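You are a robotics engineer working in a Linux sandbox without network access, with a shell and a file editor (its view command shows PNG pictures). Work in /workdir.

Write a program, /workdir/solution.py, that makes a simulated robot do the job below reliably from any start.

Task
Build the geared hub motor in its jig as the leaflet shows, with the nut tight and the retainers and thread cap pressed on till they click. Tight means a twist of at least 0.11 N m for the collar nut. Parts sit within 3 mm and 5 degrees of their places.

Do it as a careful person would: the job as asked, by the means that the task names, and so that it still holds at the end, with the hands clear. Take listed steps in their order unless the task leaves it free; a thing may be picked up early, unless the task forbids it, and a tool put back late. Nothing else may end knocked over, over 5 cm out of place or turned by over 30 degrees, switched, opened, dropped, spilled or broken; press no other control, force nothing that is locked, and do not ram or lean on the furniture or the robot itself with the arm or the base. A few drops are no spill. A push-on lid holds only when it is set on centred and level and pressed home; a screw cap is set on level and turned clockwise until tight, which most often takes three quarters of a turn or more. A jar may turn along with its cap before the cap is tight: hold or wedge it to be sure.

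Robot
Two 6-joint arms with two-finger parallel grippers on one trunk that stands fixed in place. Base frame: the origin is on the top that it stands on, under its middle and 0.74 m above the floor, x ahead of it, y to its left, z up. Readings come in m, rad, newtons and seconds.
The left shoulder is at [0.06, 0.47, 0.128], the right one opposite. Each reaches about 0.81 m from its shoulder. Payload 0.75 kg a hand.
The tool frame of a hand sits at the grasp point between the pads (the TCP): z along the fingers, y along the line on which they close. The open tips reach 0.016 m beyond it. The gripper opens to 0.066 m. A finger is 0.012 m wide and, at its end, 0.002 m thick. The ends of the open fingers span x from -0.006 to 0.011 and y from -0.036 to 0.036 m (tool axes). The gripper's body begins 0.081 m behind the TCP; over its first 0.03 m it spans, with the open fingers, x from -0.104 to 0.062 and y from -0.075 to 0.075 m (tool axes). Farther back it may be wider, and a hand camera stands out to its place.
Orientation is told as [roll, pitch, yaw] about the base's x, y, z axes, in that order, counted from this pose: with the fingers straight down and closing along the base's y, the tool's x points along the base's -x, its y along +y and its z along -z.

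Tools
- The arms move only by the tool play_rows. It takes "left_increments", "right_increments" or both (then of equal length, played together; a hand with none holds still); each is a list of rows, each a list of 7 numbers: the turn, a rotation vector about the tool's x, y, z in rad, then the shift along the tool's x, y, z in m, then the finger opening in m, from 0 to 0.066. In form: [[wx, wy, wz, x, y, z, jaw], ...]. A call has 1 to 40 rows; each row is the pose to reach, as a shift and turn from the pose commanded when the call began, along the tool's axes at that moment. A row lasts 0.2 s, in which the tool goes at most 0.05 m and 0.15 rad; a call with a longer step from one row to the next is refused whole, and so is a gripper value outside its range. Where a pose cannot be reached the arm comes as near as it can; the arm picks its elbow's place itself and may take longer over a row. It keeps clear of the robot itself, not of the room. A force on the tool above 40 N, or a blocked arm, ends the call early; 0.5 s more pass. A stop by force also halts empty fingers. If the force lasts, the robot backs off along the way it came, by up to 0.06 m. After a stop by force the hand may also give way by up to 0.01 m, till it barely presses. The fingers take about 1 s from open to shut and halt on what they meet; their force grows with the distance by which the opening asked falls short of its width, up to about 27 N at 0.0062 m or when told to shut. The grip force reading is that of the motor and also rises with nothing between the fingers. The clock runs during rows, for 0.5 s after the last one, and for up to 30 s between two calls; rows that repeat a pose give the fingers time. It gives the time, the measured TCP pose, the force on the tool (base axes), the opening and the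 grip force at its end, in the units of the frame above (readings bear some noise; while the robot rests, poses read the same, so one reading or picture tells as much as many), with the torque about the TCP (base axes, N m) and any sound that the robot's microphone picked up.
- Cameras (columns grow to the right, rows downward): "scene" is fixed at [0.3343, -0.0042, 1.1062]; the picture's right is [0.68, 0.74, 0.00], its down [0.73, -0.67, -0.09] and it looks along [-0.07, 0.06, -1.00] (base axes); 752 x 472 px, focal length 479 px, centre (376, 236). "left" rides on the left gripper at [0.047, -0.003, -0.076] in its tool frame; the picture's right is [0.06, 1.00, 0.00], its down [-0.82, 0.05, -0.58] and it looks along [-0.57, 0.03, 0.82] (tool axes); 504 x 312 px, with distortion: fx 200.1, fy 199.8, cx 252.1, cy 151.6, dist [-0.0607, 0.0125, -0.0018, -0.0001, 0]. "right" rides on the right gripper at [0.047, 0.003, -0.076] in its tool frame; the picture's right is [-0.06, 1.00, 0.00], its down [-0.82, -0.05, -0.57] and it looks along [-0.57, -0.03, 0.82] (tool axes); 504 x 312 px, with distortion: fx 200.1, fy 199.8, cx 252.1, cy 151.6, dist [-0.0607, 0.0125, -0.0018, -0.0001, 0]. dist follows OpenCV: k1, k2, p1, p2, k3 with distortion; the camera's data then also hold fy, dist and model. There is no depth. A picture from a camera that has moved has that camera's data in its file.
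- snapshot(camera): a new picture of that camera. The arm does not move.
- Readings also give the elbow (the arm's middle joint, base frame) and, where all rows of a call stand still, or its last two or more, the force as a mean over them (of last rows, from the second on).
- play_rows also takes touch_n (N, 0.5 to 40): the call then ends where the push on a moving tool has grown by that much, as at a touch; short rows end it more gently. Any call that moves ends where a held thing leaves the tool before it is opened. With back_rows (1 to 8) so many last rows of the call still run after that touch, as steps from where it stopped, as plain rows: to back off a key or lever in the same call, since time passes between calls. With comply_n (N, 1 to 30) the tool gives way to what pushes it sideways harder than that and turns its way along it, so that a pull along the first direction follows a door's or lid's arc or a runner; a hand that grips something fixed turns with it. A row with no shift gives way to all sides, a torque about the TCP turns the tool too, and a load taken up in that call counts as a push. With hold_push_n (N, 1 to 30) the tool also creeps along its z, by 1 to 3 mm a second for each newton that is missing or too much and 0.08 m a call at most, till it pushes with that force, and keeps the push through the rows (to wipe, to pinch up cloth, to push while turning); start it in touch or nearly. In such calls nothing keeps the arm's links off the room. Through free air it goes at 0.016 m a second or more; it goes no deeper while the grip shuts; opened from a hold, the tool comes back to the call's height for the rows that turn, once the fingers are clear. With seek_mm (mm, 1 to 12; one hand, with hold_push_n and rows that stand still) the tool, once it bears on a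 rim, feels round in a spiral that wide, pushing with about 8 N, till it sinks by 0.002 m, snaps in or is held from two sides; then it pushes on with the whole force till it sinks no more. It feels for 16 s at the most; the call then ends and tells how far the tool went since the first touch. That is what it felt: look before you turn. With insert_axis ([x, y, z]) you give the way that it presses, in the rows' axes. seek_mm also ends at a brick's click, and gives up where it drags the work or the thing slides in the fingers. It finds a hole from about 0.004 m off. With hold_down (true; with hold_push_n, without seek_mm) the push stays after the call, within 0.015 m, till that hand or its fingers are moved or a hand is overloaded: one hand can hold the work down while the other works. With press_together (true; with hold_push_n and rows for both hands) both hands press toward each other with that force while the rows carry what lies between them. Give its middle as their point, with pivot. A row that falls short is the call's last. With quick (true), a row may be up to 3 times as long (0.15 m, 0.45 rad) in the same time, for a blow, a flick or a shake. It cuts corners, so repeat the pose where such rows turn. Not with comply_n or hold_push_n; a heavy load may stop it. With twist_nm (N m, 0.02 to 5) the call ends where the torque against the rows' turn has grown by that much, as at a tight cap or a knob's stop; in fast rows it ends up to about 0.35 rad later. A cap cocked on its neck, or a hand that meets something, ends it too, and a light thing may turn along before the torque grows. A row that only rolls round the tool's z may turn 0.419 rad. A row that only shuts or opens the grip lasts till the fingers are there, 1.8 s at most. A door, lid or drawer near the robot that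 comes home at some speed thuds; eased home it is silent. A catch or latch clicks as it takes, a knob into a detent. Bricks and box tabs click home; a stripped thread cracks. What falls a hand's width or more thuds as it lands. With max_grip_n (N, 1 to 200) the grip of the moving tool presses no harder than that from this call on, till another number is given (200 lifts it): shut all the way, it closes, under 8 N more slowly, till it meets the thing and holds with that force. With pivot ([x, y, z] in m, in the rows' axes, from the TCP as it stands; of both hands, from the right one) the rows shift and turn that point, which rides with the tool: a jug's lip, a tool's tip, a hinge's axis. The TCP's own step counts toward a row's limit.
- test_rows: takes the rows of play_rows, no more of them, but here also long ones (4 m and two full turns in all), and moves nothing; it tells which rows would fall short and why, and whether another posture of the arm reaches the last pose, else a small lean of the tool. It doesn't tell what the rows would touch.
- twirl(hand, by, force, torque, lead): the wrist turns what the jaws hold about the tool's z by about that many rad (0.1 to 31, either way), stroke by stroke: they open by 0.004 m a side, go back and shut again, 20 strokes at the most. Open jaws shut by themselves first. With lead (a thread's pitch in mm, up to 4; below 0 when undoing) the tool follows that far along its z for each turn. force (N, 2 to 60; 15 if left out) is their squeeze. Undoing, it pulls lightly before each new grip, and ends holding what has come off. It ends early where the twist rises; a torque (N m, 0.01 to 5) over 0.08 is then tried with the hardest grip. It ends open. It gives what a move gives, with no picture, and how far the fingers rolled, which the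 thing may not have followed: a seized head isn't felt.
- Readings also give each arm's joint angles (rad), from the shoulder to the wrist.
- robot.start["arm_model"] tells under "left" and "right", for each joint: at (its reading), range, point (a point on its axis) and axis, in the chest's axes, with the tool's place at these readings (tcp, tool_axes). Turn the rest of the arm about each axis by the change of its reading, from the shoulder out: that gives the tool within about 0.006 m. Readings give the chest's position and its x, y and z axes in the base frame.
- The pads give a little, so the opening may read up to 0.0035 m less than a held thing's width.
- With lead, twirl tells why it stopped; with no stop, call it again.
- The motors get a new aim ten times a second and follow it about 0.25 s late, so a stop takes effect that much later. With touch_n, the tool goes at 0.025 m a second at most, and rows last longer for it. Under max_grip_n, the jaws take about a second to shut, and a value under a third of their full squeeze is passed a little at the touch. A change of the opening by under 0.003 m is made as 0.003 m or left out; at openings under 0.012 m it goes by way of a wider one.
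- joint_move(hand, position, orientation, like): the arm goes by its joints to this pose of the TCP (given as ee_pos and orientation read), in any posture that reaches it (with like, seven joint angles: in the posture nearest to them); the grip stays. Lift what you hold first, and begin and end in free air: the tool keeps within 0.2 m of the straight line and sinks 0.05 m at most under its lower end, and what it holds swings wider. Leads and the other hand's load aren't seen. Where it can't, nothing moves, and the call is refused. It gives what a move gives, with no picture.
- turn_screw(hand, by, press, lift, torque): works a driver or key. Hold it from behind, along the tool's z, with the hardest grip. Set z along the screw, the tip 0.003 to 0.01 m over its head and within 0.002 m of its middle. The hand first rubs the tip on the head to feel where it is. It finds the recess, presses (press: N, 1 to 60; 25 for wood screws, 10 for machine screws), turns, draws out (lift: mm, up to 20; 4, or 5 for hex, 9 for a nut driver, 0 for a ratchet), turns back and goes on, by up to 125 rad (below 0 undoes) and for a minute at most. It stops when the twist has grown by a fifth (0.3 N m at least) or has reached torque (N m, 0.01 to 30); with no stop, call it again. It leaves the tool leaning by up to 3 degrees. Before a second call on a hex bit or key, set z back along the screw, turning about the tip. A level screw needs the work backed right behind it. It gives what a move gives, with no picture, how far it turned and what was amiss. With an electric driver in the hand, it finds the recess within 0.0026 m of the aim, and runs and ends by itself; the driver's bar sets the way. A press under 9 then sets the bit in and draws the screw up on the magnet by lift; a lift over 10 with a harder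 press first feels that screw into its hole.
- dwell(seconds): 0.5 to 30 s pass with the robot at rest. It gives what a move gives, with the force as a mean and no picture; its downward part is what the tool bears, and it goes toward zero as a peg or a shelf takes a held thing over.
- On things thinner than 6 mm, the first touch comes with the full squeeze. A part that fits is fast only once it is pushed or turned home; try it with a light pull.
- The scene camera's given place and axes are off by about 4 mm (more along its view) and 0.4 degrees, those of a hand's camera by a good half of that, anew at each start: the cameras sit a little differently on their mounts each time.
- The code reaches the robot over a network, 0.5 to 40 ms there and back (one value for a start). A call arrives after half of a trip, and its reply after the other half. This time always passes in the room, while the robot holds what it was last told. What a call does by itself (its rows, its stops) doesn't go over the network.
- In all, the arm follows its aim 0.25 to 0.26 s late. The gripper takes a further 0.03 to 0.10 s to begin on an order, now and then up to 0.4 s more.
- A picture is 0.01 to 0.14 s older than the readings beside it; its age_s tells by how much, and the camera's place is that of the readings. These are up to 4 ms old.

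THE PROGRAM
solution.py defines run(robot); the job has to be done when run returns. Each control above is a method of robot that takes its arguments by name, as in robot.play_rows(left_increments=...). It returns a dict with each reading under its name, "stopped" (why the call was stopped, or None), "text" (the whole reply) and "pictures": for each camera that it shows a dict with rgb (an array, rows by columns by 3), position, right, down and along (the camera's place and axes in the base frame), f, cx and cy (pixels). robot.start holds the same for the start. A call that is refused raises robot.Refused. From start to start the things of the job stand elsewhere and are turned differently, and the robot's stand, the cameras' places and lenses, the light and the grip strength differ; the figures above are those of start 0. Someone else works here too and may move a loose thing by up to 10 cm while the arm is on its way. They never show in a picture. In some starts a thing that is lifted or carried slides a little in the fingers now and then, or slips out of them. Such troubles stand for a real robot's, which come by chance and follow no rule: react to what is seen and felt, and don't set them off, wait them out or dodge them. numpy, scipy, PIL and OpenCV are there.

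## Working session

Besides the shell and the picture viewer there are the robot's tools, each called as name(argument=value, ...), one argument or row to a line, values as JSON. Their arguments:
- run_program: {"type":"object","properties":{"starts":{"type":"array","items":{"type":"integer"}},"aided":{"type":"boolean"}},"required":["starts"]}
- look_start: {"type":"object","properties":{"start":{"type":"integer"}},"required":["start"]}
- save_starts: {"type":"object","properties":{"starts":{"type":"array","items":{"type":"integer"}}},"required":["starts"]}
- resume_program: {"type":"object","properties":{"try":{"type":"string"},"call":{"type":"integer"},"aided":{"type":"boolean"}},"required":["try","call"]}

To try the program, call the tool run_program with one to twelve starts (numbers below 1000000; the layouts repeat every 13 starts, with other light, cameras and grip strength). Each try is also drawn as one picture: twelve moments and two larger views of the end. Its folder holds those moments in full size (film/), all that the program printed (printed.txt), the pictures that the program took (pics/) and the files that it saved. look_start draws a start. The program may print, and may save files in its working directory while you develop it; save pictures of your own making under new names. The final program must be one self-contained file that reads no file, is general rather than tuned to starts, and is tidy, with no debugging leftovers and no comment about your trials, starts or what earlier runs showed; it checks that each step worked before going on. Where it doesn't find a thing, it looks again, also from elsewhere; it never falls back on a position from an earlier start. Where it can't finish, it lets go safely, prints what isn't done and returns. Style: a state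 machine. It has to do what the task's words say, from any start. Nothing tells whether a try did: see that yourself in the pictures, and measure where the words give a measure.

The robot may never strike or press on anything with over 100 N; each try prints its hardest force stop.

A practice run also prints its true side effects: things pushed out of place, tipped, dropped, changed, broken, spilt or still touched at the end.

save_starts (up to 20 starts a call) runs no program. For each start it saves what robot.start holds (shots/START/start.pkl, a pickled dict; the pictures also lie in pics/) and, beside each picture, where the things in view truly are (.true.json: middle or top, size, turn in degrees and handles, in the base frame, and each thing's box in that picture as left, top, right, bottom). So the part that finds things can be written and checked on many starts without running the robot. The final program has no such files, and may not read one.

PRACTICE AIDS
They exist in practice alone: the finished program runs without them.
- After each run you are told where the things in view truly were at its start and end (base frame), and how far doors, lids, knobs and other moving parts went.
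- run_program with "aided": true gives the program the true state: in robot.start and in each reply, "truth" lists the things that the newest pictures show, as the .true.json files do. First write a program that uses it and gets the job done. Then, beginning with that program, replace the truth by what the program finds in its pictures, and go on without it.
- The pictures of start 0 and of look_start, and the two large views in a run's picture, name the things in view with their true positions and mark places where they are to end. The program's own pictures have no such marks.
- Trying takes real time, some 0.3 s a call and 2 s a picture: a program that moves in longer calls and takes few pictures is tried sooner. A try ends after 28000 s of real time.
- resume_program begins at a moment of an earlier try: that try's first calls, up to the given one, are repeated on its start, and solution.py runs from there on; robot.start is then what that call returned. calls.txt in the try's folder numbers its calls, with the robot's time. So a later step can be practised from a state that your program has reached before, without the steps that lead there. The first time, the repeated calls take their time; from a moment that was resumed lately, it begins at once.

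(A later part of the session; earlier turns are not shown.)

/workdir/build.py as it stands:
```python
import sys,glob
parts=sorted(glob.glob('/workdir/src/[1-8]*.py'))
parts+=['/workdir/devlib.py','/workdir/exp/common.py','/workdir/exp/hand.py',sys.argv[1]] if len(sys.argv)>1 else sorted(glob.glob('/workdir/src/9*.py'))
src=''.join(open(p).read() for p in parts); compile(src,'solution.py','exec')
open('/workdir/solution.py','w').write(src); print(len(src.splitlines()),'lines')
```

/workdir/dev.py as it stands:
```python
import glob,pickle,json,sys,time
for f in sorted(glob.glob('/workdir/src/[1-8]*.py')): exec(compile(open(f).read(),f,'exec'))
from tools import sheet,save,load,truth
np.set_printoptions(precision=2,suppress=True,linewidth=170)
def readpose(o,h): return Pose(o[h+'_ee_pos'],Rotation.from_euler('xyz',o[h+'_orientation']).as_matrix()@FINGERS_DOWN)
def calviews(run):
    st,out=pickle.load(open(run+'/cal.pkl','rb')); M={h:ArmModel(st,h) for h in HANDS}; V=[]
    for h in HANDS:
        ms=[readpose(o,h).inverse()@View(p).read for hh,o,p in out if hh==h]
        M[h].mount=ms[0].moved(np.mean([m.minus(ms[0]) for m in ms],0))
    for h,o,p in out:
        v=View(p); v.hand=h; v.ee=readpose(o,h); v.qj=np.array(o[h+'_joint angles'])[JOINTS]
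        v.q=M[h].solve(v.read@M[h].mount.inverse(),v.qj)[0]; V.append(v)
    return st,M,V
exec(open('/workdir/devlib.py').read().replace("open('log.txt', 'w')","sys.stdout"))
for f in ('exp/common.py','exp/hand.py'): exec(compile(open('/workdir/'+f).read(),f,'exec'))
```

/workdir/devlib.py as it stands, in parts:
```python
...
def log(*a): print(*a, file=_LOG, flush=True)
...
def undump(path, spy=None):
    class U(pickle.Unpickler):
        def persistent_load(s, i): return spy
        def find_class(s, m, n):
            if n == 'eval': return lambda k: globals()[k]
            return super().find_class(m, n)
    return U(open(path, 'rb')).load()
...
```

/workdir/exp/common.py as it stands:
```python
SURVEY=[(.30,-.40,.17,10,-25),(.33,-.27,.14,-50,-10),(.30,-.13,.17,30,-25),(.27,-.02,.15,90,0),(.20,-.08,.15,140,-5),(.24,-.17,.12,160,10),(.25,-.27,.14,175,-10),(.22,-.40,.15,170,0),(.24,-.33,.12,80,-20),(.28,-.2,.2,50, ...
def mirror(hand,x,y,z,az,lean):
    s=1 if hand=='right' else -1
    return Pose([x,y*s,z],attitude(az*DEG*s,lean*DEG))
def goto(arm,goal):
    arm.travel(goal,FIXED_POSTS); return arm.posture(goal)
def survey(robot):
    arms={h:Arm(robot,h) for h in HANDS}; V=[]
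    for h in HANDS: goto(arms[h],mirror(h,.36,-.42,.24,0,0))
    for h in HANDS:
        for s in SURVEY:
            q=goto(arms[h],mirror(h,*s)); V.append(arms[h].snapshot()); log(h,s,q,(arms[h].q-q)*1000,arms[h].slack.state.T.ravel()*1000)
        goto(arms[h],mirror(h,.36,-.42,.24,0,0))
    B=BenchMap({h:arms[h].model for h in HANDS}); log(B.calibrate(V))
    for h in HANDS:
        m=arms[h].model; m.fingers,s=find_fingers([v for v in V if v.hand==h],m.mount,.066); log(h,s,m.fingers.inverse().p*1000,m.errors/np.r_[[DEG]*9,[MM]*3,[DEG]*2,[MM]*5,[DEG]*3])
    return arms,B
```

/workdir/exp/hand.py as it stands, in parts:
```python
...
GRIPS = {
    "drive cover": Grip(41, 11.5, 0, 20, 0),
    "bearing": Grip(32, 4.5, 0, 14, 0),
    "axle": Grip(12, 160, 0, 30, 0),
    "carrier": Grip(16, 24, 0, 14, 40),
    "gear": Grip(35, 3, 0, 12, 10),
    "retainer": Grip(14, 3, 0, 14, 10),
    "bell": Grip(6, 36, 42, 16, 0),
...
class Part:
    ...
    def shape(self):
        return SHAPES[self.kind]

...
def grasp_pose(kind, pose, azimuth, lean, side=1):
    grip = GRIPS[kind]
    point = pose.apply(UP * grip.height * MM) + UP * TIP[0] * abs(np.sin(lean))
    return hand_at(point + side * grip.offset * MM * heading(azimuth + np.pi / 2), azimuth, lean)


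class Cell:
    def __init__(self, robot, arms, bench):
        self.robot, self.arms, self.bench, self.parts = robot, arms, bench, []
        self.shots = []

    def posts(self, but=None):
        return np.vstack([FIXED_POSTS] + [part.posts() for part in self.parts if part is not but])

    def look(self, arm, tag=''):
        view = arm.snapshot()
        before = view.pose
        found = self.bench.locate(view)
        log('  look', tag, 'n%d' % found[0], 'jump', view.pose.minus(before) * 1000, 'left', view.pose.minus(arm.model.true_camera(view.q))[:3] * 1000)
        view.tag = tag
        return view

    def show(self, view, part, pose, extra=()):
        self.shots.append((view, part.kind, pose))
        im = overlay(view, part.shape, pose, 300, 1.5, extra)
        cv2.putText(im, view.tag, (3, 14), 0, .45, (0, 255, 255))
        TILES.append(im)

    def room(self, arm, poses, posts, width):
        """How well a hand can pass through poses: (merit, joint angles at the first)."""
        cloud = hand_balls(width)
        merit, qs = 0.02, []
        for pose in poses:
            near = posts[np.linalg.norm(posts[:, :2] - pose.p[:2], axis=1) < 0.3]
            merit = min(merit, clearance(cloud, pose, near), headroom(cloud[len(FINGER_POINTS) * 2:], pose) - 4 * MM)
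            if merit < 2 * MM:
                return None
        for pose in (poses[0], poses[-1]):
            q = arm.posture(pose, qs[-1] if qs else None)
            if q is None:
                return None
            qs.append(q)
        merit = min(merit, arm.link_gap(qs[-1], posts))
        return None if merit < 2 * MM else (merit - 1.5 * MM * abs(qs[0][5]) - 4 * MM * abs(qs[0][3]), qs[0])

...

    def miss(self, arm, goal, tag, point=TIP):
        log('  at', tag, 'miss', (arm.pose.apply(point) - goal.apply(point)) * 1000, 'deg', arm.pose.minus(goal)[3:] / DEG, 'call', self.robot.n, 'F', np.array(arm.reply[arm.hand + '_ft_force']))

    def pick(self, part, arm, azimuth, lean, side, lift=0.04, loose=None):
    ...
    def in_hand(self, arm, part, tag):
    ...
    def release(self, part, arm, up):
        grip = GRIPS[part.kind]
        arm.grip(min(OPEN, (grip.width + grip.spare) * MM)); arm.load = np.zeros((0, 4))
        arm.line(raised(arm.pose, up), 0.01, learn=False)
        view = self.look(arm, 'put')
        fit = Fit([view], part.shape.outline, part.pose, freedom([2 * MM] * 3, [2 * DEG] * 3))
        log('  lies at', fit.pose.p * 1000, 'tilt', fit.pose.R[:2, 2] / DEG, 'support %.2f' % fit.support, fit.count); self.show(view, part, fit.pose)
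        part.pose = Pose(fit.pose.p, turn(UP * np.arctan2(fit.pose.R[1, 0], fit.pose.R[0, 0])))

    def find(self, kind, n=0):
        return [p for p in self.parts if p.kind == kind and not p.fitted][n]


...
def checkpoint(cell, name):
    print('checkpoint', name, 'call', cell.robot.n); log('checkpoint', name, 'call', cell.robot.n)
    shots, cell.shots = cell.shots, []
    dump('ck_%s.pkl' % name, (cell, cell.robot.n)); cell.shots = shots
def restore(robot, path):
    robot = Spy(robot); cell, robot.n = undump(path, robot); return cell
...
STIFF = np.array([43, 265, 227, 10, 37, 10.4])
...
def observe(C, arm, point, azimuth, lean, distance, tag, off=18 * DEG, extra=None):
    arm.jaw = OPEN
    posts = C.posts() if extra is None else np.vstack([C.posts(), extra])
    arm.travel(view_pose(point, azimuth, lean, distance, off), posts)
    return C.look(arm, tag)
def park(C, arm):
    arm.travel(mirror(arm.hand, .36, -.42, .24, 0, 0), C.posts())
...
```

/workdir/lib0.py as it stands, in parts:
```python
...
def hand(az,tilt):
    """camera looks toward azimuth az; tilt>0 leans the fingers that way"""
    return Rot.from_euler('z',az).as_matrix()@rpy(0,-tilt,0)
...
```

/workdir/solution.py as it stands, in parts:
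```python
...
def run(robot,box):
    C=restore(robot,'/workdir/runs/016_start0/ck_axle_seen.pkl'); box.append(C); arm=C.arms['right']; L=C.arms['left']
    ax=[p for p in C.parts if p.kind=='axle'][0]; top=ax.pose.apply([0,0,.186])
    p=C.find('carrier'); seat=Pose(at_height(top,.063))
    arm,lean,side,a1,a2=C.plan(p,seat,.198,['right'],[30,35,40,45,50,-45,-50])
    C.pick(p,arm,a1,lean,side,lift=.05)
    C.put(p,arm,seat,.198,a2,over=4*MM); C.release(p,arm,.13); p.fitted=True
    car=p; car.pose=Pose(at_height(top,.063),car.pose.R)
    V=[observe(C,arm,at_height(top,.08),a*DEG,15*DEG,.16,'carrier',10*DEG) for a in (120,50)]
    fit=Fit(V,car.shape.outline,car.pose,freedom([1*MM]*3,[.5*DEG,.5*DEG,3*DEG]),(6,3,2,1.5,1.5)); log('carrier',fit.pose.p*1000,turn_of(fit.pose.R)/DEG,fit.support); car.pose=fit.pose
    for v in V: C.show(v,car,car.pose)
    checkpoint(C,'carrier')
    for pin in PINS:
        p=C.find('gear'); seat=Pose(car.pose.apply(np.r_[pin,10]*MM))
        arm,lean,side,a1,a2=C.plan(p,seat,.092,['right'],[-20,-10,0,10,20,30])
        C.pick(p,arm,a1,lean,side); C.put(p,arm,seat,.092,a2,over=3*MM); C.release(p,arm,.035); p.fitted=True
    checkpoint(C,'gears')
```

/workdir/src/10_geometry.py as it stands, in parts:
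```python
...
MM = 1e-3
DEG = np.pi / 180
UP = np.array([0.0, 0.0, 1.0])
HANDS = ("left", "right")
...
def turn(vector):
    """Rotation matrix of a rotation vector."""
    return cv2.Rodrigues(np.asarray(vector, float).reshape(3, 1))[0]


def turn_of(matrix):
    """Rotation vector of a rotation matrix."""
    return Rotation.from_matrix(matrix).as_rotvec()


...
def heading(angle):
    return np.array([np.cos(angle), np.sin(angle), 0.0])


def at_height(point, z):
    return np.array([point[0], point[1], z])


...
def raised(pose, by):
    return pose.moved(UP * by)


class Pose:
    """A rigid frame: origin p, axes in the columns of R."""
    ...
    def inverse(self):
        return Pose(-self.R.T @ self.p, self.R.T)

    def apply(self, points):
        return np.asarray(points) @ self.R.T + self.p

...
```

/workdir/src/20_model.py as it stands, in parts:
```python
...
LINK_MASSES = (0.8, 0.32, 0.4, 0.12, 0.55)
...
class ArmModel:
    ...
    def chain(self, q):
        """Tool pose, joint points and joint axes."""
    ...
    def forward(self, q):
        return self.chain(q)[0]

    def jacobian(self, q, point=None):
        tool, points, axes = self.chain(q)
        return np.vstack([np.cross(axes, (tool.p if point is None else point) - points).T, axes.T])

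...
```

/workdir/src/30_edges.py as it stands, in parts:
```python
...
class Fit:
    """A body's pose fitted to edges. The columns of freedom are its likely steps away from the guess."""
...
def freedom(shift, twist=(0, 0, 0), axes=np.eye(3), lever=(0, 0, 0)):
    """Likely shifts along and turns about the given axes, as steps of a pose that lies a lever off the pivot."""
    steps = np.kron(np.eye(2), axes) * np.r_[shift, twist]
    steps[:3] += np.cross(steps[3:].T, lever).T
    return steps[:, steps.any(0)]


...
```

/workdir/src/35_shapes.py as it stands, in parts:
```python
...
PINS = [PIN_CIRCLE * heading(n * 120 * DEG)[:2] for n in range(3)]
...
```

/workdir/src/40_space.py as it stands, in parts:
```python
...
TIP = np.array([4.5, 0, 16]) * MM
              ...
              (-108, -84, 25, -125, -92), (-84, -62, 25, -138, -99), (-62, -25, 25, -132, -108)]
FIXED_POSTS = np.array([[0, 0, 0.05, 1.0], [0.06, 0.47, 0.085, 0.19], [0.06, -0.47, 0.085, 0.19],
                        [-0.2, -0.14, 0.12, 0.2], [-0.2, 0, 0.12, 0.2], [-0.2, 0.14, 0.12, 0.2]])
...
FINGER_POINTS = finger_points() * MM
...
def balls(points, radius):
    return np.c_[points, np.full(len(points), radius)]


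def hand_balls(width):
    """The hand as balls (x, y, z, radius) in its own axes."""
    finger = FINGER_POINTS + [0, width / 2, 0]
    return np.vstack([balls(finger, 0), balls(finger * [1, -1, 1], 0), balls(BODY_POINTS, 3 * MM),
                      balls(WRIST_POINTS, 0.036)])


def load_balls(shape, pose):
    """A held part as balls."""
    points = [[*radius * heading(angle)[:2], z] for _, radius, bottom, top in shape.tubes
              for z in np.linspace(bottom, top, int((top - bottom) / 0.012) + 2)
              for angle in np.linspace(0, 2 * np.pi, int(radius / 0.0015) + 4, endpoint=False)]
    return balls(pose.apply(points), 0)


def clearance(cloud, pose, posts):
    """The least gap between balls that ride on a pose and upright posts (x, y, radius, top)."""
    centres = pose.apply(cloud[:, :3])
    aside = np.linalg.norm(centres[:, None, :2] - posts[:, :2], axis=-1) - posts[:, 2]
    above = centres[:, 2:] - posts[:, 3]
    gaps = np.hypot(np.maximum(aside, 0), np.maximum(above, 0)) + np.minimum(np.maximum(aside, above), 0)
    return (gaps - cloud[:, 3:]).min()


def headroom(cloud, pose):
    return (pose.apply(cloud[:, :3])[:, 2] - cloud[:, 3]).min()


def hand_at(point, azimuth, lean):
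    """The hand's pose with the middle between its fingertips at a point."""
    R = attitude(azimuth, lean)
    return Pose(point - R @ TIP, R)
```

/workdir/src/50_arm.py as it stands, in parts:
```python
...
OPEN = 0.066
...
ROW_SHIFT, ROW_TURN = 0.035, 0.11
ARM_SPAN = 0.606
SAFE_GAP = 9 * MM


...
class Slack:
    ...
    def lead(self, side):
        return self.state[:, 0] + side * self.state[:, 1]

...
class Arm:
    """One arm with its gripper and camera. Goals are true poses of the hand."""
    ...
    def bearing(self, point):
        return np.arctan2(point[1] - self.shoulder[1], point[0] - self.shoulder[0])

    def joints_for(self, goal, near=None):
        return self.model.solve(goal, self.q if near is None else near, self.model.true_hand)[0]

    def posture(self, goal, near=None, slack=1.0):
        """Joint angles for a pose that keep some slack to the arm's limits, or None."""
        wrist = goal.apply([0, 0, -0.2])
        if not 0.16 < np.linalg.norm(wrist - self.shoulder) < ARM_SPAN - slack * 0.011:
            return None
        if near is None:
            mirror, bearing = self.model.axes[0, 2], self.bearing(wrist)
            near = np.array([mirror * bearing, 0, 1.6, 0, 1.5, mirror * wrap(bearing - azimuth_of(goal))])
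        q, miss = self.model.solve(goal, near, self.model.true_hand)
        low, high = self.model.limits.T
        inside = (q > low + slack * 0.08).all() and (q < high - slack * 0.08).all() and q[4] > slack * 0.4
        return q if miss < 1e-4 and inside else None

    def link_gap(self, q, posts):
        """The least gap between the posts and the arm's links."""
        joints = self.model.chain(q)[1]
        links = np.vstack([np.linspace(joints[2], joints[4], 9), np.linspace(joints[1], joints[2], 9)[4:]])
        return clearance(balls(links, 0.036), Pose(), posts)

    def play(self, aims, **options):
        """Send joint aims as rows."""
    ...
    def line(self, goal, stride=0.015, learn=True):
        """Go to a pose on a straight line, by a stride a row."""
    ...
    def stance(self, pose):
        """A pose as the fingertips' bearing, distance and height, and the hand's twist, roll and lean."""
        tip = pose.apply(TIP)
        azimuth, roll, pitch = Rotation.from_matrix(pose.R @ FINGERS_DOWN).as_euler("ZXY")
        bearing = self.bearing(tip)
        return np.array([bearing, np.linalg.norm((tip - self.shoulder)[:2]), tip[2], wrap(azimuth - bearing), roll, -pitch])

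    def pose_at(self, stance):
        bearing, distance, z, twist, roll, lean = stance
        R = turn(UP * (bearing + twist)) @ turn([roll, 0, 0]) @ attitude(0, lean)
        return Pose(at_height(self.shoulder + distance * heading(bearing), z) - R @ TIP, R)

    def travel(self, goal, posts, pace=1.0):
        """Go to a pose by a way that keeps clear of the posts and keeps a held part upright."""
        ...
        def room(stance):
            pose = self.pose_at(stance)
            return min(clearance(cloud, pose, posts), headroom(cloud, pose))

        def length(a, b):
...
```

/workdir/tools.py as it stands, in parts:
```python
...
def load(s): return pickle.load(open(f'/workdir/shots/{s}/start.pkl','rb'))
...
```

View /workdir/v/b.png

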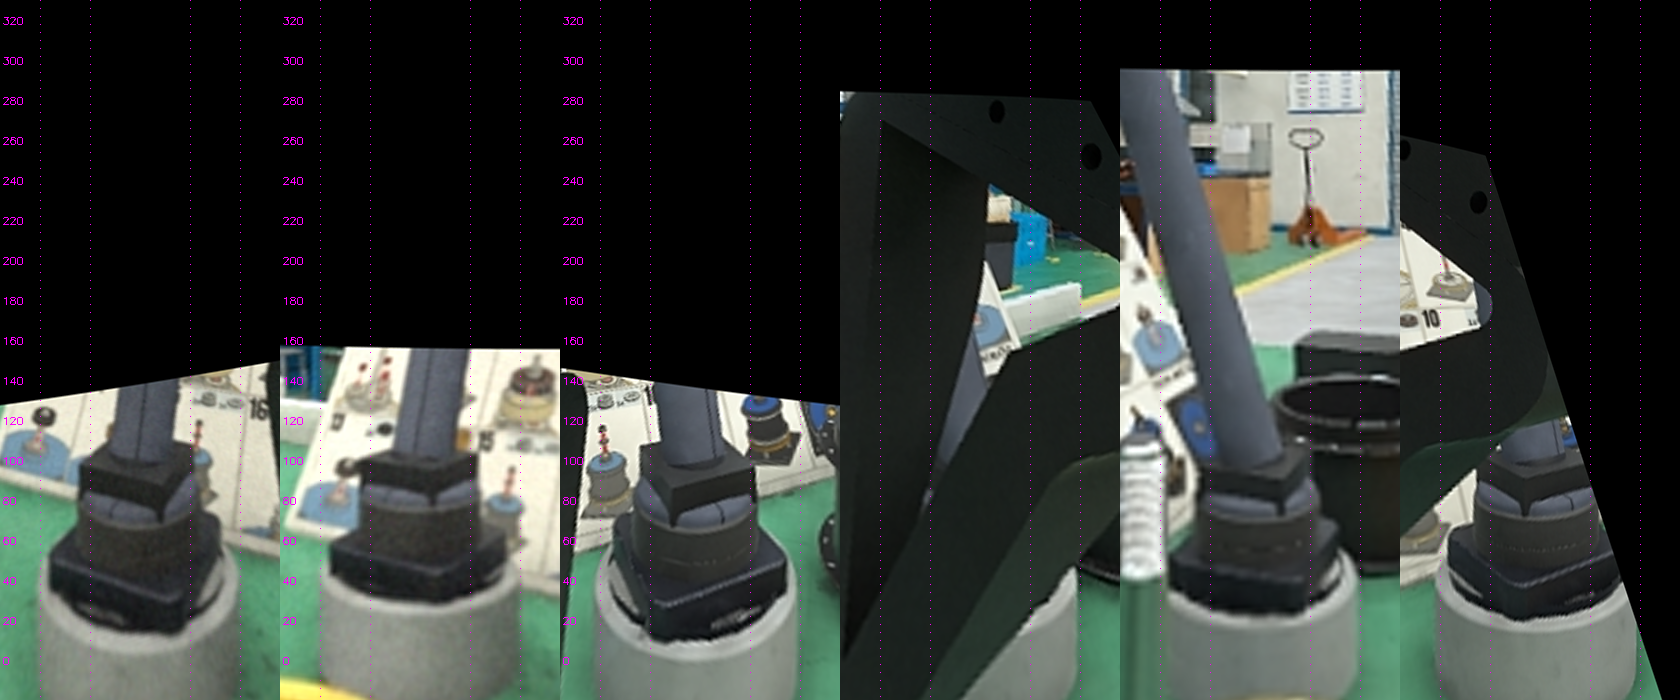

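```bash
cd /workdir; python - <<'EOF'
s=open('src/40_space.py').read()
s=s.replace('np.array([[0, 0, 0.05, 1.0], [0.06','np.array([[0, 0, 0.05, 0.062], [0, 0, 0.034, 0.11], [-0.012, 0, 0.03, 0.2], [-0.05, 0, 0.045, 1.0],\n                        [0.06')
open('src/40_space.py','w').write(s)
EOF
cat > t7.py <<'EOF'
from dev import *
C,_=undump('runs/017_start0/ck_carrier.pkl')
arm=C.arms['right']; cloud=hand_balls(.043)
for jig in [(.17,.04),(.23,.04),(.17,-.03)]:
    J=np.array([*jig,0]); posts=np.vstack([FIXED_POSTS,[*jig,.006,.198],[*jig,.008,.101]])
    b=arm.bearing(J)
    for rel in range(-180,180,20):
        pin=J+.03*heading(b+np.pi+rel*DEG)+UP*.073; best=[]
        for lean in range(-50,51,10):
            for az in range(0,360,10):
                P=[raised(grasp_pose('gear',Pose(pin),az*DEG,lean*DEG),h) for h in (0,.015,.031)]
                g=min(clearance(cloud,p,posts) for p in P)
                g=min(g,clearance(cloud[2*len(FINGER_POINTS):],P[0],np.array([[*jig,.042,.073],[*jig,.066,.044]])))
                if g>.002: best.append((g,lean,az,P))
        best.sort(key=lambda e:-e[0]); out=[]
        for g,lean,az,P in best:
            q=arm.posture(P[0])
            if q is not None and arm.posture(P[-1],q) is not None and arm.link_gap(q,posts)>.004:
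                out.append('%4.1f l%d a%d'%(g*1000,lean,az))
                if len(out)>2: break
        print(jig,rel,out)
EOF
time python t7.py
```

```text
(0.17, 0.04) -180 [' 4.9 l50 a100', ' 2.0 l50 a50']
(0.17, 0.04) -160 [' 9.0 l50 a110', ' 8.5 l50 a100', ' 4.9 l50 a120']
(0.17, 0.04) -140 [' 9.0 l50 a130', ' 8.5 l50 a110', ' 8.5 l50 a120']
(0.17, 0.04) -120 ['15.0 l30 a340', '14.2 l30 a350', '11.3 l-30 a160']
(0.17, 0.04) -100 ['15.1 l30 a340', '15.1 l30 a350', '15.0 l30 a0']
(0.17, 0.04) -80 ['15.1 l30 a350', '15.0 l30 a340', '15.0 l30 a330']
(0.17, 0.04) -60 ['16.9 l40 a40', '15.1 l30 a30', '15.0 l30 a40']
(0.17, 0.04) -40 ['20.5 l40 a40', '18.4 l40 a60', '16.7 l-40 a240']
(0.17, 0.04) -20 ['25.4 l40 a60', '23.1 l-40 a240', '21.1 l40 a50']
(0.17, 0.04) 0 ['20.0 l40 a60', '20.0 l-40 a240', '18.9 l-50 a280']
(0.17, 0.04) 20 ['25.9 l-50 a280', '25.9 l50 a100', '25.4 l-40 a280']
(0.17, 0.04) 40 ['25.9 l-50 a300', '25.9 l50 a120', '25.4 l40 a120']
(0.17, 0.04) 60 ['25.9 l-50 a320', '25.9 l50 a140', '25.4 l-40 a320']
(0.17, 0.04) 80 ['25.9 l-50 a340', '25.9 l50 a160', '25.4 l-40 a340']
(0.17, 0.04) 100 ['24.0 l50 a170', '24.0 l-50 a350', '23.5 l40 a170']
(0.17, 0.04) 120 ['16.8 l50 a170', '16.8 l-50 a350', '16.3 l40 a170']
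(0.17, 0.04) 140 [' 9.3 l50 a170', ' 9.3 l-50 a350', ' 9.0 l50 a50']
(0.17, 0.04) 160 [' 8.5 l50 a50', ' 7.1 l50 a40']
(0.23, 0.04) -180 [' 5.2 l50 a50']
(0.23, 0.04) -160 [' 8.6 l50 a100', ' 6.8 l50 a110']
(0.23, 0.04) -140 [' 8.9 l50 a100', ' 8.6 l50 a120', ' 8.5 l50 a110']
(0.23, 0.04) -120 ['12.8 l-50 a170', '12.8 l50 a350', '12.3 l-40 a170']
(0.23, 0.04) -100 ['23.8 l-50 a160', '23.8 l50 a340', '23.3 l-40 a160']
(0.23, 0.04) -80 ['26.1 l50 a350', '25.6 l40 a350', '23.3 l40 a0']
(0.23, 0.04) -60 ['25.6 l40 a10', '23.3 l40 a20', '22.2 l40 a0']
(0.23, 0.04) -40 ['26.1 l50 a30', '25.6 l40 a30', '23.8 l-50 a220']
(0.23, 0.04) -20 ['26.1 l50 a50', '26.1 l-50 a230', '25.6 l-40 a230']
(0.23, 0.04) 0 ['19.8 l-40 a270', '19.8 l40 a90', '19.1 l50 a50']
(0.23, 0.04) 20 ['25.6 l40 a90', '25.6 l-40 a270', '23.8 l-50 a280']
(0.23, 0.04) 40 ['26.1 l-50 a290', '26.1 l50 a110', '25.6 l-40 a290']
(0.23, 0.04) 60 ['26.1 l50 a130', '26.1 l-50 a310', '25.6 l-40 a310']
(0.23, 0.04) 80 ['26.1 l50 a150', '26.1 l-50 a330', '25.6 l40 a150']
(0.23, 0.04) 100 ['22.7 l-50 a340', '22.7 l50 a160', '22.2 l-40 a340']
(0.23, 0.04) 120 ['15.4 l-50 a340', '15.4 l50 a160', '14.9 l-40 a340']
(0.23, 0.04) 140 [' 8.9 l50 a20', ' 8.6 l50 a40', ' 8.5 l50 a30']
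(0.23, 0.04) 160 [' 8.9 l50 a40', ' 8.5 l50 a50', ' 5.2 l50 a30']
(0.17, -0.03) -180 [' 9.7 l30 a300', ' 9.0 l30 a210', ' 7.4 l20 a270']
(0.17, -0.03) -160 ['15.0 l30 a300', '13.9 l40 a310', '13.5 l30 a310']
(0.17, -0.03) -140 ['21.3 l40 a310', '17.7 l40 a320', '16.4 l-40 a140']
(0.17, -0.03) -120 ['17.2 l40 a320', '17.2 l40 a330', '15.7 l40 a310']
(0.17, -0.03) -100 ['15.3 l40 a320', '15.1 l30 a340', '15.1 l30 a330']
(0.17, -0.03) -80 ['16.2 l40 a20', '15.1 l30 a10', '15.0 l30 a20']
(0.17, -0.03) -60 ['17.7 l-40 a220', '17.7 l40 a40', '16.8 l40 a20']
(0.17, -0.03) -40 ['24.8 l40 a40', '24.8 l-40 a220', '21.9 l50 a40']
(0.17, -0.03) -20 ['24.6 l50 a50', '24.6 l-50 a230', '24.2 l-40 a230']
(0.17, -0.03) 0 ['18.2 l-50 a280', '18.2 l50 a100', '17.7 l-40 a280']
(0.17, -0.03) 20 ['25.3 l-50 a280', '25.3 l50 a100', '24.8 l-40 a280']
(0.17, -0.03) 40 ['25.3 l-50 a300', '25.3 l50 a120', '24.8 l40 a120']
(0.17, -0.03) 60 ['25.3 l-50 a320', '25.3 l50 a140', '24.8 l-40 a320']
(0.17, -0.03) 80 ['25.3 l-50 a340', '25.3 l50 a160', '24.8 l-40 a340']
(0.17, -0.03) 100 ['25.3 l-50 a0', '25.3 l50 a180', '24.8 l-40 a0']
(0.17, -0.03) 120 ['24.8 l-40 a20', '24.8 l40 a200', '24.6 l50 a190']
(0.17, -0.03) 140 ['20.6 l-40 a20', '20.6 l40 a200', '17.5 l-50 a10']
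(0.17, -0.03) 160 ['15.0 l30 a210', '13.2 l-40 a20', '13.2 l40 a200']
real	0m30.087s
user	0m29.806s
sys	0m0.034s
```

```bash
cd /workdir; python - <<'EOF'
s=open('src/40_space.py').read()
a=s.index('def clearance'); b=s.index('def hand_at')
s=s[:a]+'''def gaps(cloud, pose, posts):
    """For each ball that rides on a pose, its gap to the bench or the nearest upright post (x, y, radius, top)."""
    x, y, z = pose.apply(cloud[:, :3]).T.astype(np.float32)
    reach = np.hypot(x - pose.p[0], y - pose.p[1]).max() + 0.04
    least = z
    for px, py, radius, top in posts.tolist():
        if top > z.min() - 0.06 and np.hypot(px - pose.p[0], py - pose.p[1]) < reach + radius:
            aside, above = np.hypot(x - px, y - py) - radius, z - top
            least = np.minimum(least, np.where((aside > 0) & (above > 0), np.hypot(aside, above), np.maximum(aside, above)))
    return least - cloud[:, 3]


'''+s[b:]
open('src/40_space.py','w').write(s)
s=open('src/50_arm.py').read()
s=s.replace("return clearance(balls(links, 0.036), Pose(), posts)","return gaps(balls(links, 0.036), Pose(joints[2]).inverse() @ Pose(joints[2]), posts).min()".replace("balls(links, 0.036), Pose(joints[2]).inverse() @ Pose(joints[2])","balls(links - joints[2], 0.036), Pose(joints[2])"))
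s=s.replace('''            pose = self.pose_at(stance)
            return min(clearance(cloud, pose, posts), headroom(cloud, pose))
''','''            return gaps(cloud, self.pose_at(stance), posts).min()
''')
s=s.replace('''    def posture(self, goal, near=None, slack=1.0):
        """Joint angles for a pose that keep some slack to the arm's limits, or None."""
        wrist = goal.apply([0, 0, -0.2])
        if not 0.16 < np.linalg.norm(wrist - self.shoulder) < ARM_SPAN - slack * 0.011:
            return None
        if near is None:
            mirror, bearing = self.model.axes[0, 2], self.bearing(wrist)
''','''    def spans(self, goal, slack=1.0):
        return 0.16 < np.linalg.norm(goal.apply(WRIST) - self.shoulder) < ARM_SPAN - slack * 0.011

    def posture(self, goal, near=None, slack=1.0):
        """Joint angles for a pose that keep some slack to the arm's limits, or None."""
        if not self.spans(goal, slack):
            return None
        if near is None:
            mirror, bearing = self.model.axes[0, 2], self.bearing(goal.apply(WRIST))
''')
s=s.replace("ARM_SPAN = 0.606\n","ARM_SPAN = 0.606\nWRIST = np.array([0, 0, -0.2])\n")
open('src/50_arm.py','w').write(s)

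s=open('exp/hand.py').read()
a=s.index('    def room(self'); b=s.index('    def miss(self')
s=s[:a]+'''    def rate(self, poses, posts, width, hands=HANDS):
        """How well each arm can take its hand through the poses."""
        arms = [self.arms[hand] for hand in hands if all(self.arms[hand].spans(pose) for pose in poses)]
        cloud, room, rated = hand_balls(width), 2.5, {}
        margin = 1.2 * MM + 0.045 * np.linalg.norm(cloud[:, [0, 2]] - TIP[[0, 2]], axis=1)
        for pose in poses[::-1] if arms else ():
            room = min(room, (gaps(cloud, pose, posts) / margin).min())
            if room < 0.7:
                return rated
        for arm in arms:
            first = arm.posture(poses[0])
            last = None if first is None else arm.posture(poses[-1], first)
            if last is not None and arm.link_gap(last, posts) > 4 * MM:
                rated[arm.hand] = room - 0.1 * abs(first[5]) - 0.25 * abs(first[3]) - 0.6 * max(0.9 - first[4], 0)
        return rated

    def plan(self, part, seats, entry, hands, leans, lift=0.04, period=15, facets=15):
        grip, best = GRIPS[part.kind], None
        t0 = time.time()
        seats = seats if isinstance(seats, list) else [seats]
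        posts, width = self.posts(part), min(OPEN, (grip.width + grip.spare) * MM)
        own = np.vstack([posts, part.posts()[2:]]) if part.kind == 'carrier' else posts
        for lean in np.array(leans) * DEG:
            for side in (1, -1) if grip.offset else (1,):
                def survey(pose, heights, posts, angles, hands):
                    return [(merit, hand, angle) for angle in angles for hand, merit in self.rate(
                        [raised(grasp_pose(part.kind, pose, yaw_of(pose) + angle * DEG, lean, side), h) for h in heights], posts, width, hands).items()]
                takes = survey(part.pose, [lift, 0], own, range(0, 360, facets), hands)
                for seat in seats if takes else ():
                    puts = survey(seat, np.linspace(entry + 0.012 - seat.p[2], 0, 3), posts, range(0, 360, 15), {t[1] for t in takes})
                    for take in takes:
                        for put in puts:
                            if take[1] == put[1] and (take[2] - put[2]) % period == 0:
                                merit = min(take[0], put[0]) + 0.3 * (take[0] + put[0]) - 0.012 * abs(lean / DEG - grip.lean)
                                if best is None or merit > best[0]:
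                                    best = merit, self.arms[take[1]], lean, side, yaw_of(part.pose) + take[2] * DEG, yaw_of(seat) + put[2] * DEG, take[0], put[0], seat
        log('plan', part.kind, best and '%s lean %.0f side %d take %.0f put %.0f merits %.2f %.2f' % (best[1].hand, best[2] / DEG, best[3], best[4] / DEG, best[5] / DEG, best[6], best[7]), '%.1f s' % (time.time() - t0))
        self.seat = best[-1]
        return best[1:6]

'''+s[b:]
s=s.replace('class Cell:','def yaw_of(pose):\n    return np.arctan2(pose.R[1, 0], pose.R[0, 0])\n\n\nclass Cell:')
s=s.replace('''        arm.line(raised(arm.pose, up), 0.01, learn=False)
        view = self.look(arm, 'put')''','''        at = arm.pose
        arm.line(raised(at, min(up, .03)), 0.01, learn=False)
        view = self.look(arm, 'put')
        if up > .03: arm.line(raised(at, up), 0.015, learn=False)''')
s+='''def push(C, arm, goal, forces, point=TIP):
    q0 = arm.joints_for(goal); J = arm.model.jacobian(q0, arm.model.forward(q0).apply(point)); lead = arm.slack.lead(np.sign(J[2] * -1) * [0, 1, 1, 0, 0, 0])
    for f in forces:
        aim = q0 + lead + J[:3].T @ (-f * UP) / STIFF
        arm.play(list(np.linspace(arm.aim, aim, 3)[1:]) + [aim] * 2); C.miss(arm, goal, 'push %d' % f, point)
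        if 'click' in arm.reply['text']: break
    arm.play(list(np.linspace(arm.aim, q0 + arm.slack.lead(0), 4)[1:])); C.miss(arm, goal, 'eased', point)
_note = Arm.note
def note(self, reply):
    _note(self, reply)
    odd = [l for l in reply['text'].split('\\n') if not l.startswith(('time_s', 'left', 'right', 'chest'))]
    if odd and hasattr(self, 'aim'): log('  SAYS', odd, [k for k in reply if not k.startswith(('time_s', 'left', 'right', 'chest'))])
Arm.note = note
'''
open('exp/hand.py','w').write(s)
EOF
cat > exp/e9.py <<'EOF'
@guarded
def run(robot,box):
    C=restore(robot,'/workdir/runs/016_start0/ck_axle_seen.pkl'); box.append(C); arm=C.arms['right']; L=C.arms['left']
    ax=[p for p in C.parts if p.kind=='axle'][0]; top=ax.pose.apply([0,0,.186])
    p=C.find('carrier'); seat=Pose(at_height(top,.063),turn(UP*(arm.bearing(top)+np.pi)))
    arm,lean,side,a1,a2=C.plan(p,seat,.198,['right'],[30,35,40,45,50,-40,-45,-50],period=120)
    C.pick(p,arm,a1,lean,side,lift=.05)
    C.put(p,arm,seat,.198,a2,over=4*MM); C.release(p,arm,.13); p.fitted=True
    car=p; car.pose=Pose(at_height(top,.063),car.pose.R)
    V=[observe(C,arm,at_height(top,.08),a*DEG,15*DEG,.16,'carrier',10*DEG) for a in (120,50)]
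    fit=Fit(V,car.shape.outline,car.pose,freedom([1*MM]*3,[.5*DEG,.5*DEG,3*DEG]),(6,3,2,1.5,1.5)); log('carrier',fit.pose.p*1000,turn_of(fit.pose.R)/DEG,fit.support); car.pose=fit.pose
    for v in V: C.show(v,car,car.pose)
    checkpoint(C,'carrier')
    for pin in PINS:
        p=C.find('gear'); seat=Pose(car.pose.apply(np.r_[pin,10]*MM))
        arm,lean,side,a1,a2=C.plan(p,seat,.092,['right'],[-50,-40,-30,-20,10,20,30,40,50])
        C.pick(p,arm,a1,lean,side); C.put(p,arm,seat,.092,a2,over=3*MM); C.release(p,arm,.035); p.fitted=True
    checkpoint(C,'gears')
    seats=[Pose(car.pose.apply(np.r_[pin,22]*MM)) for pin in PINS]
    for k in (1,0,0):
        p=C.find('retainer',k)
        arm,lean,side,a1,a2=C.plan(p,seats,.092,HANDS,[-50,-40,-30,-20,10,20,30,40,50]); seat=C.seat; seats.remove(seat)
        park(C,C.arms['left' if arm.hand=='right' else 'right'])
        C.pick(p,arm,a1,lean,side); goal=C.put(p,arm,seat,.092,a2,over=0); push(C,arm,goal,(5,10,15,20,25,30),arm.hold.p); C.in_hand(arm,p,'pushed'); p.pose=arm.pose@arm.hold; C.release(p,arm,.035); p.fitted=True
    checkpoint(C,'retainers')
EOF
python build.py exp/e9.py
```

```text
1232 lines
```

resume_program(
  try="016_start0",
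  call=150,
)

```text
start 0: the program ran to its end; ended at 344 s after 95 calls; force stops 0; side effects: gm planet is still touched; picture: runs/018_start0/film.png
truly, at the start (base frame, m): drive cover middle [0.31, -0.119, 0.009], turned 90.0 degrees; sealed bearing middle [0.157, -0.111, 0.005], turned 121.0 degrees; long axle middle [0.065, -0.235, 0.101], turned 90.0 degrees; planet carrier middle [0.295, -0.278, 0.019], turned 61.0 degrees; planet gear middle [0.158, -0.186, 0.006], turned 77.0 degrees; planet gear middle [0.198, -0.254, 0.006], turned 71.0 degrees; planet gear middle [0.101, -0.345, 0.006], turned 58.0 degrees; rotor bell middle [0.065, -0.15, 0.034], turned 90.0 degrees; small stator middle [0.3, 0.19, 0.019], turned 85.0 degrees; hub shell middle [0.013, 0.153, 0.046], turned 70.0 degrees; top cover middle [0.309, 0.307, 0.008], turned 93.0 degrees; sealed bearing middle [0.178, 0.17, 0.005], turned 122.0 degrees; dust seal middle [0.206, 0.344, 0.005], turned 107.0 degrees; brass spacer middle [0.208, 0.233, 0.007], turned 60.0 degrees; thick washer middle [0.2, 0.425, 0.016], turned 90.0 degrees; gear retainer middle [0.272, 0.124, 0.005], turned 80.0 degrees
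truly, at the end (base frame, m): drive cover middle [0.17, 0.041, 0.049], turned 105.0 degrees; long axle middle [0.171, 0.041, 0.105], turned 91.0 degrees; planet carrier middle [0.17, 0.041, 0.082], turned -68.0 degrees; planet gear middle [0.166, 0.011, 0.079], turned -70.0 degrees; planet gear middle [0.198, 0.052, 0.079], turned -34.0 degrees; planet gear middle [0.102, -0.344, 0.045], turned 58.0 degrees; rotor bell middle [0.065, -0.15, 0.034], turned 90.0 degrees; small stator middle [0.3, 0.19, 0.019], turned 85.0 degrees; hub shell middle [0.013, 0.153, 0.046], turned 70.0 degrees; top cover middle [0.309, 0.307, 0.008], turned 93.0 degrees; sealed bearing middle [0.178, 0.17, 0.005], turned 122.0 degrees; dust seal middle [0.206, 0.344, 0.005], turned 107.0 degrees; brass spacer middle [0.208, 0.233, 0.007], turned 60.0 degrees; thick washer middle [0.2, 0.425, 0.016], turned 90.0 degrees; gear retainer middle [0.272, 0.124, 0.005], turned 80.0 degrees; gear retainer middle [0.232, 0.178, 0.005], turned 99.0 degrees
checkpoint carrier call 187
Traceback (most recent call last):
  File "solution.py", line 1143, in run
    try: body(robot, box)
         ~~~~^^^^^^^^^^^^
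  File "solution.py", line 1224, in run
    C.pick(p,arm,a1,lean,side); C.put(p,arm,seat,.092,a2,over=3*MM); C.release(p,arm,.035); p.fitted=True
                                ~~~~~^^^^^^^^^^^^^^^^^^^^^^^^^^^^^^
  File "solution.py", line 1096, in put
    arm.travel(hover, self.posts(part), pace); self.miss(arm, hover, 'hover', arm.hold.p)
    ~~~~~~~~~~^^^^^^^^^^^^^^^^^^^^^^^^^^^^^^^
  File "solution.py", line 868, in travel
    raise Setback(f"no free way for the {self.hand} arm")
<run_path>.Setback: no free way for the right arm

calls 245
```

```bash
cd /workdir; grep -v "look\|^  File\|^    \|at down\|at above\|at grasp" runs/018_start0/log.txt | cut -c1-150
```

```text
plan carrier right lean 40 side 1 take 196 put 63 merits 2.16 2.37 1.7 s
  fit [ 1.22 -0.29  0.    0.    0.   -1.04] support 0.67 285
  at shut miss [ 0.03 -0.13 -0.31] deg [ 0.19  0.26 -0.7 ] call 158 F [ 1.4  0.6 -0.3]
  width 16.6 force 27.0
  fit [ 0.38 -0.14  0.    0.    0.   -0.99] support 0.59 196
  in hand [ 0.1  -0.14 -0.09] [ 0.41 -0.38 -0.01] support 0.71 199 width 16.4
  at hover miss [-3.05 -4.66 -6.92] deg [-1.18  0.57 -0.19] call 163 F [-0.1 -3.7 -5.3]
  in hand [ 0.13  0.01 -0.  ] [0.04 0.04 0.09] support 0.66 201 width 16.4
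  at near miss [ 1.53 -0.74 -1.55] deg [-0.17  0.24 -0.1 ] call 165 F [ 0.9  0.1 -2.1]
  at near miss [0.17 0.32 0.02] deg [ 0.22 -0.44 -0.75] call 171 F [ 1.   1.8 -4. ]
  part z [168.44  40.99  63.77] None 
  lies at [167.84  40.03  63.44] tilt [0.28 0.14] support 0.62 215
carrier [168.04  40.09  63.12] [  -0.51    0.07 -100.73] 0.6190623697479322
checkpoint carrier call 187
plan gear right lean 30 side 1 take 225 put 75 merits 1.81 1.88 1.2 s
  fit [ 1.62 -0.96  0.    0.    0.    0.  ] support 0.56 144
  at shut miss [ 0.42  0.09 -0.24] deg [-0.07  0.18  0.22] call 197 F [-0.5 -0.1  0.9]
  width 34.2 force 26.7
  fit [ 0.05 -0.19  0.    0.    0.    0.  ] support 0.56 131
  in hand [-0.2  -0.05  0.02] [ 0.22 -1.02 -0.12] support 0.61 131 width 34.2
  at hover miss [-1.37 -0.99 -1.7 ] deg [-0.51  0.29  0.28] call 202 F [-0.6 -4.9  0.9]
  in hand [-0.01  0.02  0.08] [-0.18  0.05  0.1 ] support 0.64 131 width 34.2
  at near miss [-0.62 -0.31 -0.62] deg [-0.32  0.01 -0.23] call 204 F [-0.6  0.3  1.9]
  at near miss [-0.62 -0.31 -0.62] deg [-0.32  0.01 -0.23] call 204 F [-0.6  0.3  1.9]
  part z [163.    10.69  72.77] None 
  lies at [162.59  10.63  74.07] tilt [ 0.1  -1.55] support 0.45 144
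plan gear right lean 30 side 1 take 255 put 150 merits 1.82 1.68 1.3 s
  fit [ 0.95 -0.21  0.    0.    0.    0.  ] support 0.52 144
  at shut miss [-0.43 -0.16 -0.5 ] deg [-0.13  0.04  0.09] call 217 F [-0.2  1.1  0.6]
  width 34.4 force 26.8
  fit [-0.33 -0.11  0.    0.    0.    0.  ] support 0.57 132
  in hand [-0.3  -0.01 -0.02] [ 0.07 -1.5  -0.04] support 0.67 132 width 34.4
  at hover miss [-1.86 -2.47 -4.58] deg [-0.83  0.09  0.49] call 222 F [-3.4 -6.  -2.2]
  in hand [ 0.22 -0.    0.13] [-0.06  0.81  0.03] support 0.65 132 width 34.4
  at near miss [-0.03  0.32 -0.38] deg [ 0.   -0.18  0.22] call 224 F [3.4 5.6 0.3]
  at near miss [-0.03  0.32 -0.38] deg [ 0.   -0.18  0.22] call 224 F [3.4 5.6 0.3]
  part z [196.04  51.58  72.85] None 
  lies at [196.33  51.11  73.72] tilt [ 1.04 -0.82] support 0.54 144
plan gear right lean -30 side 1 take 60 put 165 merits 2.11 1.46 0.4 s
  fit [ 1.51 -1.32  0.    0.    0.    0.  ] support 0.53 144
  at shut miss [ 0.18 -0.34 -0.3 ] deg [-0.03 -0.07  0.34] call 242 F [-0.7 -1.2 -0.3]
  width 34.2 force 27.1
  fit [ 0.41 -0.23  0.    0.    0.    0.  ] support 0.58 133
  in hand [-0.23 -0.03  0.23] [-0.13 -0.59 -0.08] support 0.56 133 width 34.2
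Traceback (most recent call last):
<run_path>.Setback: no free way for the right arm
```

```bash
cd /workdir; cat > t8.py <<'EOF'
from dev import *
C,_=undump('runs/018_start0/ck_carrier.pkl')
arm=C.arms['right']; car=[p for p in C.parts if p.kind=='carrier'][0]
G=[p for p in C.parts if p.kind=='gear']
for g,pin in zip(G[:2],PINS): g.pose=Pose(car.pose.apply(np.r_[pin,10]*MM))
p=G[2]; seat=Pose(car.pose.apply(np.r_[PINS[2],10]*MM))
a=raised(grasp_pose('gear',p.pose,60*DEG,-30*DEG),.04); b=raised(grasp_pose('gear',seat,165*DEG,-30*DEG),.031)
print(arm.stance(a),arm.stance(b),arm.posture(a),arm.posture(b),np.linalg.norm(b.apply(WRIST)-arm.shoulder))
arm.q=arm.posture(a); arm.jaw=0; arm.width=.034; arm.load=load_balls(p.shape,a.inverse()@raised(p.pose,.04))
arm.follow=lambda path:print('found',len(path))
cloud=np.vstack([hand_balls(.034),arm.load]); posts=C.posts(p)
for s in np.linspace(arm.stance(a),arm.stance(b),12): P=arm.pose_at(s); print(s,gaps(cloud,P,posts).min()*1000,arm.posture(P,slack=.5))
t=time.time()
try: arm.travel(b,posts)
except Setback as e: print(e)
print(time.time()-t)
EOF
python t8.py
```

```text
[ 1.27  0.13  0.05 -0.22  0.   -0.52] [ 1.41  0.54  0.11  1.47  0.   -0.52] [ 1.16 -0.14  2.45  0.08  1.35  0.08] [ 1.6   0.82  0.74 -0.49  1.73 -1.33] 0.5833246553672582
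[ 1.27  0.13  0.05 -0.22  0.   -0.52] 29.322676360607147 [ 1.16 -0.14  2.45  0.08  1.35  0.08]
[ 1.28  0.17  0.05 -0.07  0.   -0.52] 38.65392741560936 [ 1.24 -0.04  2.31  0.04  1.39  0.02]
[ 1.29  0.2   0.06  0.09  0.   -0.52] 37.453579276800156 [ 1.31  0.06  2.17 -0.01  1.44 -0.06]
[ 1.31  0.24  0.06  0.24  0.   -0.52] 28.449252247810364 [ 1.37  0.14  2.02 -0.06  1.49 -0.15]
[ 1.32  0.28  0.07  0.39  0.   -0.52] 18.86122114956379 [ 1.42  0.22  1.88 -0.12  1.54 -0.25]
[ 1.33  0.32  0.07  0.55  0.   -0.52] 14.299953356385231 [ 1.46  0.3   1.74 -0.18  1.59 -0.37]
[ 1.35  0.35  0.08  0.7   0.   -0.52] 11.958410523831844 [ 1.5   0.38  1.59 -0.24  1.62 -0.5 ]
[ 1.36  0.39  0.09  0.85  0.   -0.52] 10.426083140075207 [ 1.53  0.46  1.45 -0.3   1.65 -0.65]
[ 1.37  0.43  0.09  1.01  0.   -0.52] -3.897812657058239 [ 1.55  0.54  1.3  -0.36  1.68 -0.8 ]
[ 1.39  0.46  0.1   1.16  0.   -0.52] 7.24029541015625 [ 1.57  0.62  1.14 -0.41  1.69 -0.96]
[ 1.4   0.5   0.1   1.31  0.   -0.52] 4.1363416239619255 [ 1.59  0.71  0.96 -0.45  1.71 -1.14]
[ 1.41  0.54  0.11  1.47  0.   -0.52] 5.932583007961512 [ 1.6   0.82  0.74 -0.49  1.73 -1.33]
no free way for the right arm
2.0527851581573486
```

```bash
cd /workdir; cat > t9.py <<'EOF'
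from dev import *
import matplotlib; matplotlib.use('Agg'); import matplotlib.pyplot as plt
C,_=undump('runs/018_start0/ck_carrier.pkl'); M=C.arms['right'].model
def grav(q):
    tool,points,axes=M.chain(q)
    centres=np.vstack([(points[1:5]+points[2:6])/2,tool.apply([-0.012,0,-0.09])]); w=-9.81*np.outer(LINK_MASSES,UP)
    return np.array([np.cross(centres-points[j],w)[max(j-1,0):].sum(0)@axes[j] for j in range(6)])
R=[m for r in ('017','018') for m in pickle.load(open(f'runs/{r}_start0/moves.pkl','rb')) if m['hand']=='right']
fig,ax=plt.subplots(2,3,figsize=(16,9))
for j in range(6):
    A=ax.flat[j]
    for m in R:
        if not m['learn']: continue
        P=np.vstack([m['q0'],m['path']]); d=np.diff(P[:,j]); d=d[abs(d)>5e-4]
        if not len(d) or abs(m['q'][j]-m['q0'][j])<.002: continue
        big=len(P)>8 and abs(m['q']-m['q0']).max()>.3
        A.plot(grav(m['q'])[j] if j else m['q'][1],(m['aim']-m['q'])[j]*1000,'x' if big else 'o',color='r' if d[-1]>0 else 'b',ms=8 if m['load'] else 4)
    A.set_title(str(j)); A.grid()
plt.tight_layout(); plt.savefig('v/b.png',dpi=80)
EOF
rm -f v/b.png; python t9.py
```

```text
Traceback (most recent call last):
  File "/workdir/t9.py", line 2, in <module>
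    import matplotlib; matplotlib.use('Agg'); import matplotlib.pyplot as plt
    ^^^^^^^^^^^^^^^^^
ModuleNotFoundError: No module named 'matplotlib'
```

View /workdir/v/b.png

```text
The path /workdir/v/b.png does not exist. Please provide a valid path.
```

```bash
cd /workdir; cat > t9.py <<'EOF'
from dev import *
C,_=undump('runs/018_start0/ck_carrier.pkl'); M=C.arms['right'].model
def grav(q):
    tool,points,axes=M.chain(q)
    centres=np.vstack([(points[1:5]+points[2:6])/2,tool.apply([-0.012,0,-0.09])]); w=-9.81*np.outer(LINK_MASSES,UP)
    return np.array([np.cross(centres-points[j],w)[max(j-1,0):].sum(0)@axes[j] for j in range(6)])
R=[m for r in sys.argv[1:] for m in pickle.load(open(glob.glob(f'runs/{r}_*/moves.pkl')[0],'rb')) if m['hand']=='right']
for j in range(6):
  for BIG in (0,1):
    X=[];Y=[]
    for m in R:
        if not m['learn']: continue
        P=np.vstack([m['q0'],m['path']]); d=np.diff(P[:,j]); d=d[abs(d)>5e-4]
        if not len(d) or abs(m['q'][j]-m['q0'][j])<.002: continue
        big=len(P)>8 and abs(m['q']-m['q0']).max()>.3
        if big!=BIG: continue
        g=grav(m['q'])[j]; s=np.sign(d[-1])
        X.append([1,g,s,s*abs(g)*0,m['load']>100]); Y.append((m['aim']-m['q'])[j]*1000)
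    X=np.array(X,float);Y=np.array(Y); c=np.linalg.lstsq(X,Y,rcond=1e-6)[0]
    print(j,'big' if BIG else 'small',len(Y),'const,grav,band,-,load',c,'res %.1f'%(Y-X@c).std(),'grav range',X[:,1].min().round(2),X[:,1].max().round(2))
EOF
python t9.py 017 018
```

```text
0 small 30 const,grav,band,-,load [-1.31  0.    2.36  0.    0.  ] res 2.2 grav range 0.0 0.0
0 big 17 const,grav,band,-,load [-0.89  0.    1.85  0.    0.  ] res 1.8 grav range 0.0 0.0
1 small 32 const,grav,band,-,load [-5.72 -2.19 11.47  0.    0.  ] res 5.3 grav range 1.95 6.6
1 big 17 const,grav,band,-,load [-6.29 -0.82  8.92  0.    0.  ] res 2.8 grav range 1.67 7.19
2 small 32 const,grav,band,-,load [ 0.55 -5.04  8.    0.    0.  ] res 3.7 grav range 1.73 3.7
2 big 17 const,grav,band,-,load [ 9.23 -8.67  6.89  0.    0.  ] res 3.9 grav range 2.2 3.69
3 small 37 const,grav,band,-,load [ 0.32 -1.27  2.75  0.    0.  ] res 4.0 grav range -0.38 0.16
3 big 17 const,grav,band,-,load [ 0.72 -6.02  1.59  0.    0.  ] res 3.2 grav range -0.37 0.15
4 small 53 const,grav,band,-,load [ 8.38 -4.46  5.21  0.    0.  ] res 4.7 grav range -0.46 0.44
4 big 17 const,grav,band,-,load [ 9.63 -5.72  1.91  0.    0.  ] res 2.8 grav range -0.45 0.41
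5 small 45 const,grav,band,-,load [   0.37 -479.9     2.08    0.      0.  ] res 5.8 grav range -0.0 0.0
5 big 17 const,grav,band,-,load [    1.43 -1282.44     2.73     0.       0.  ] res 4.3 grav range -0.0 0.0
```

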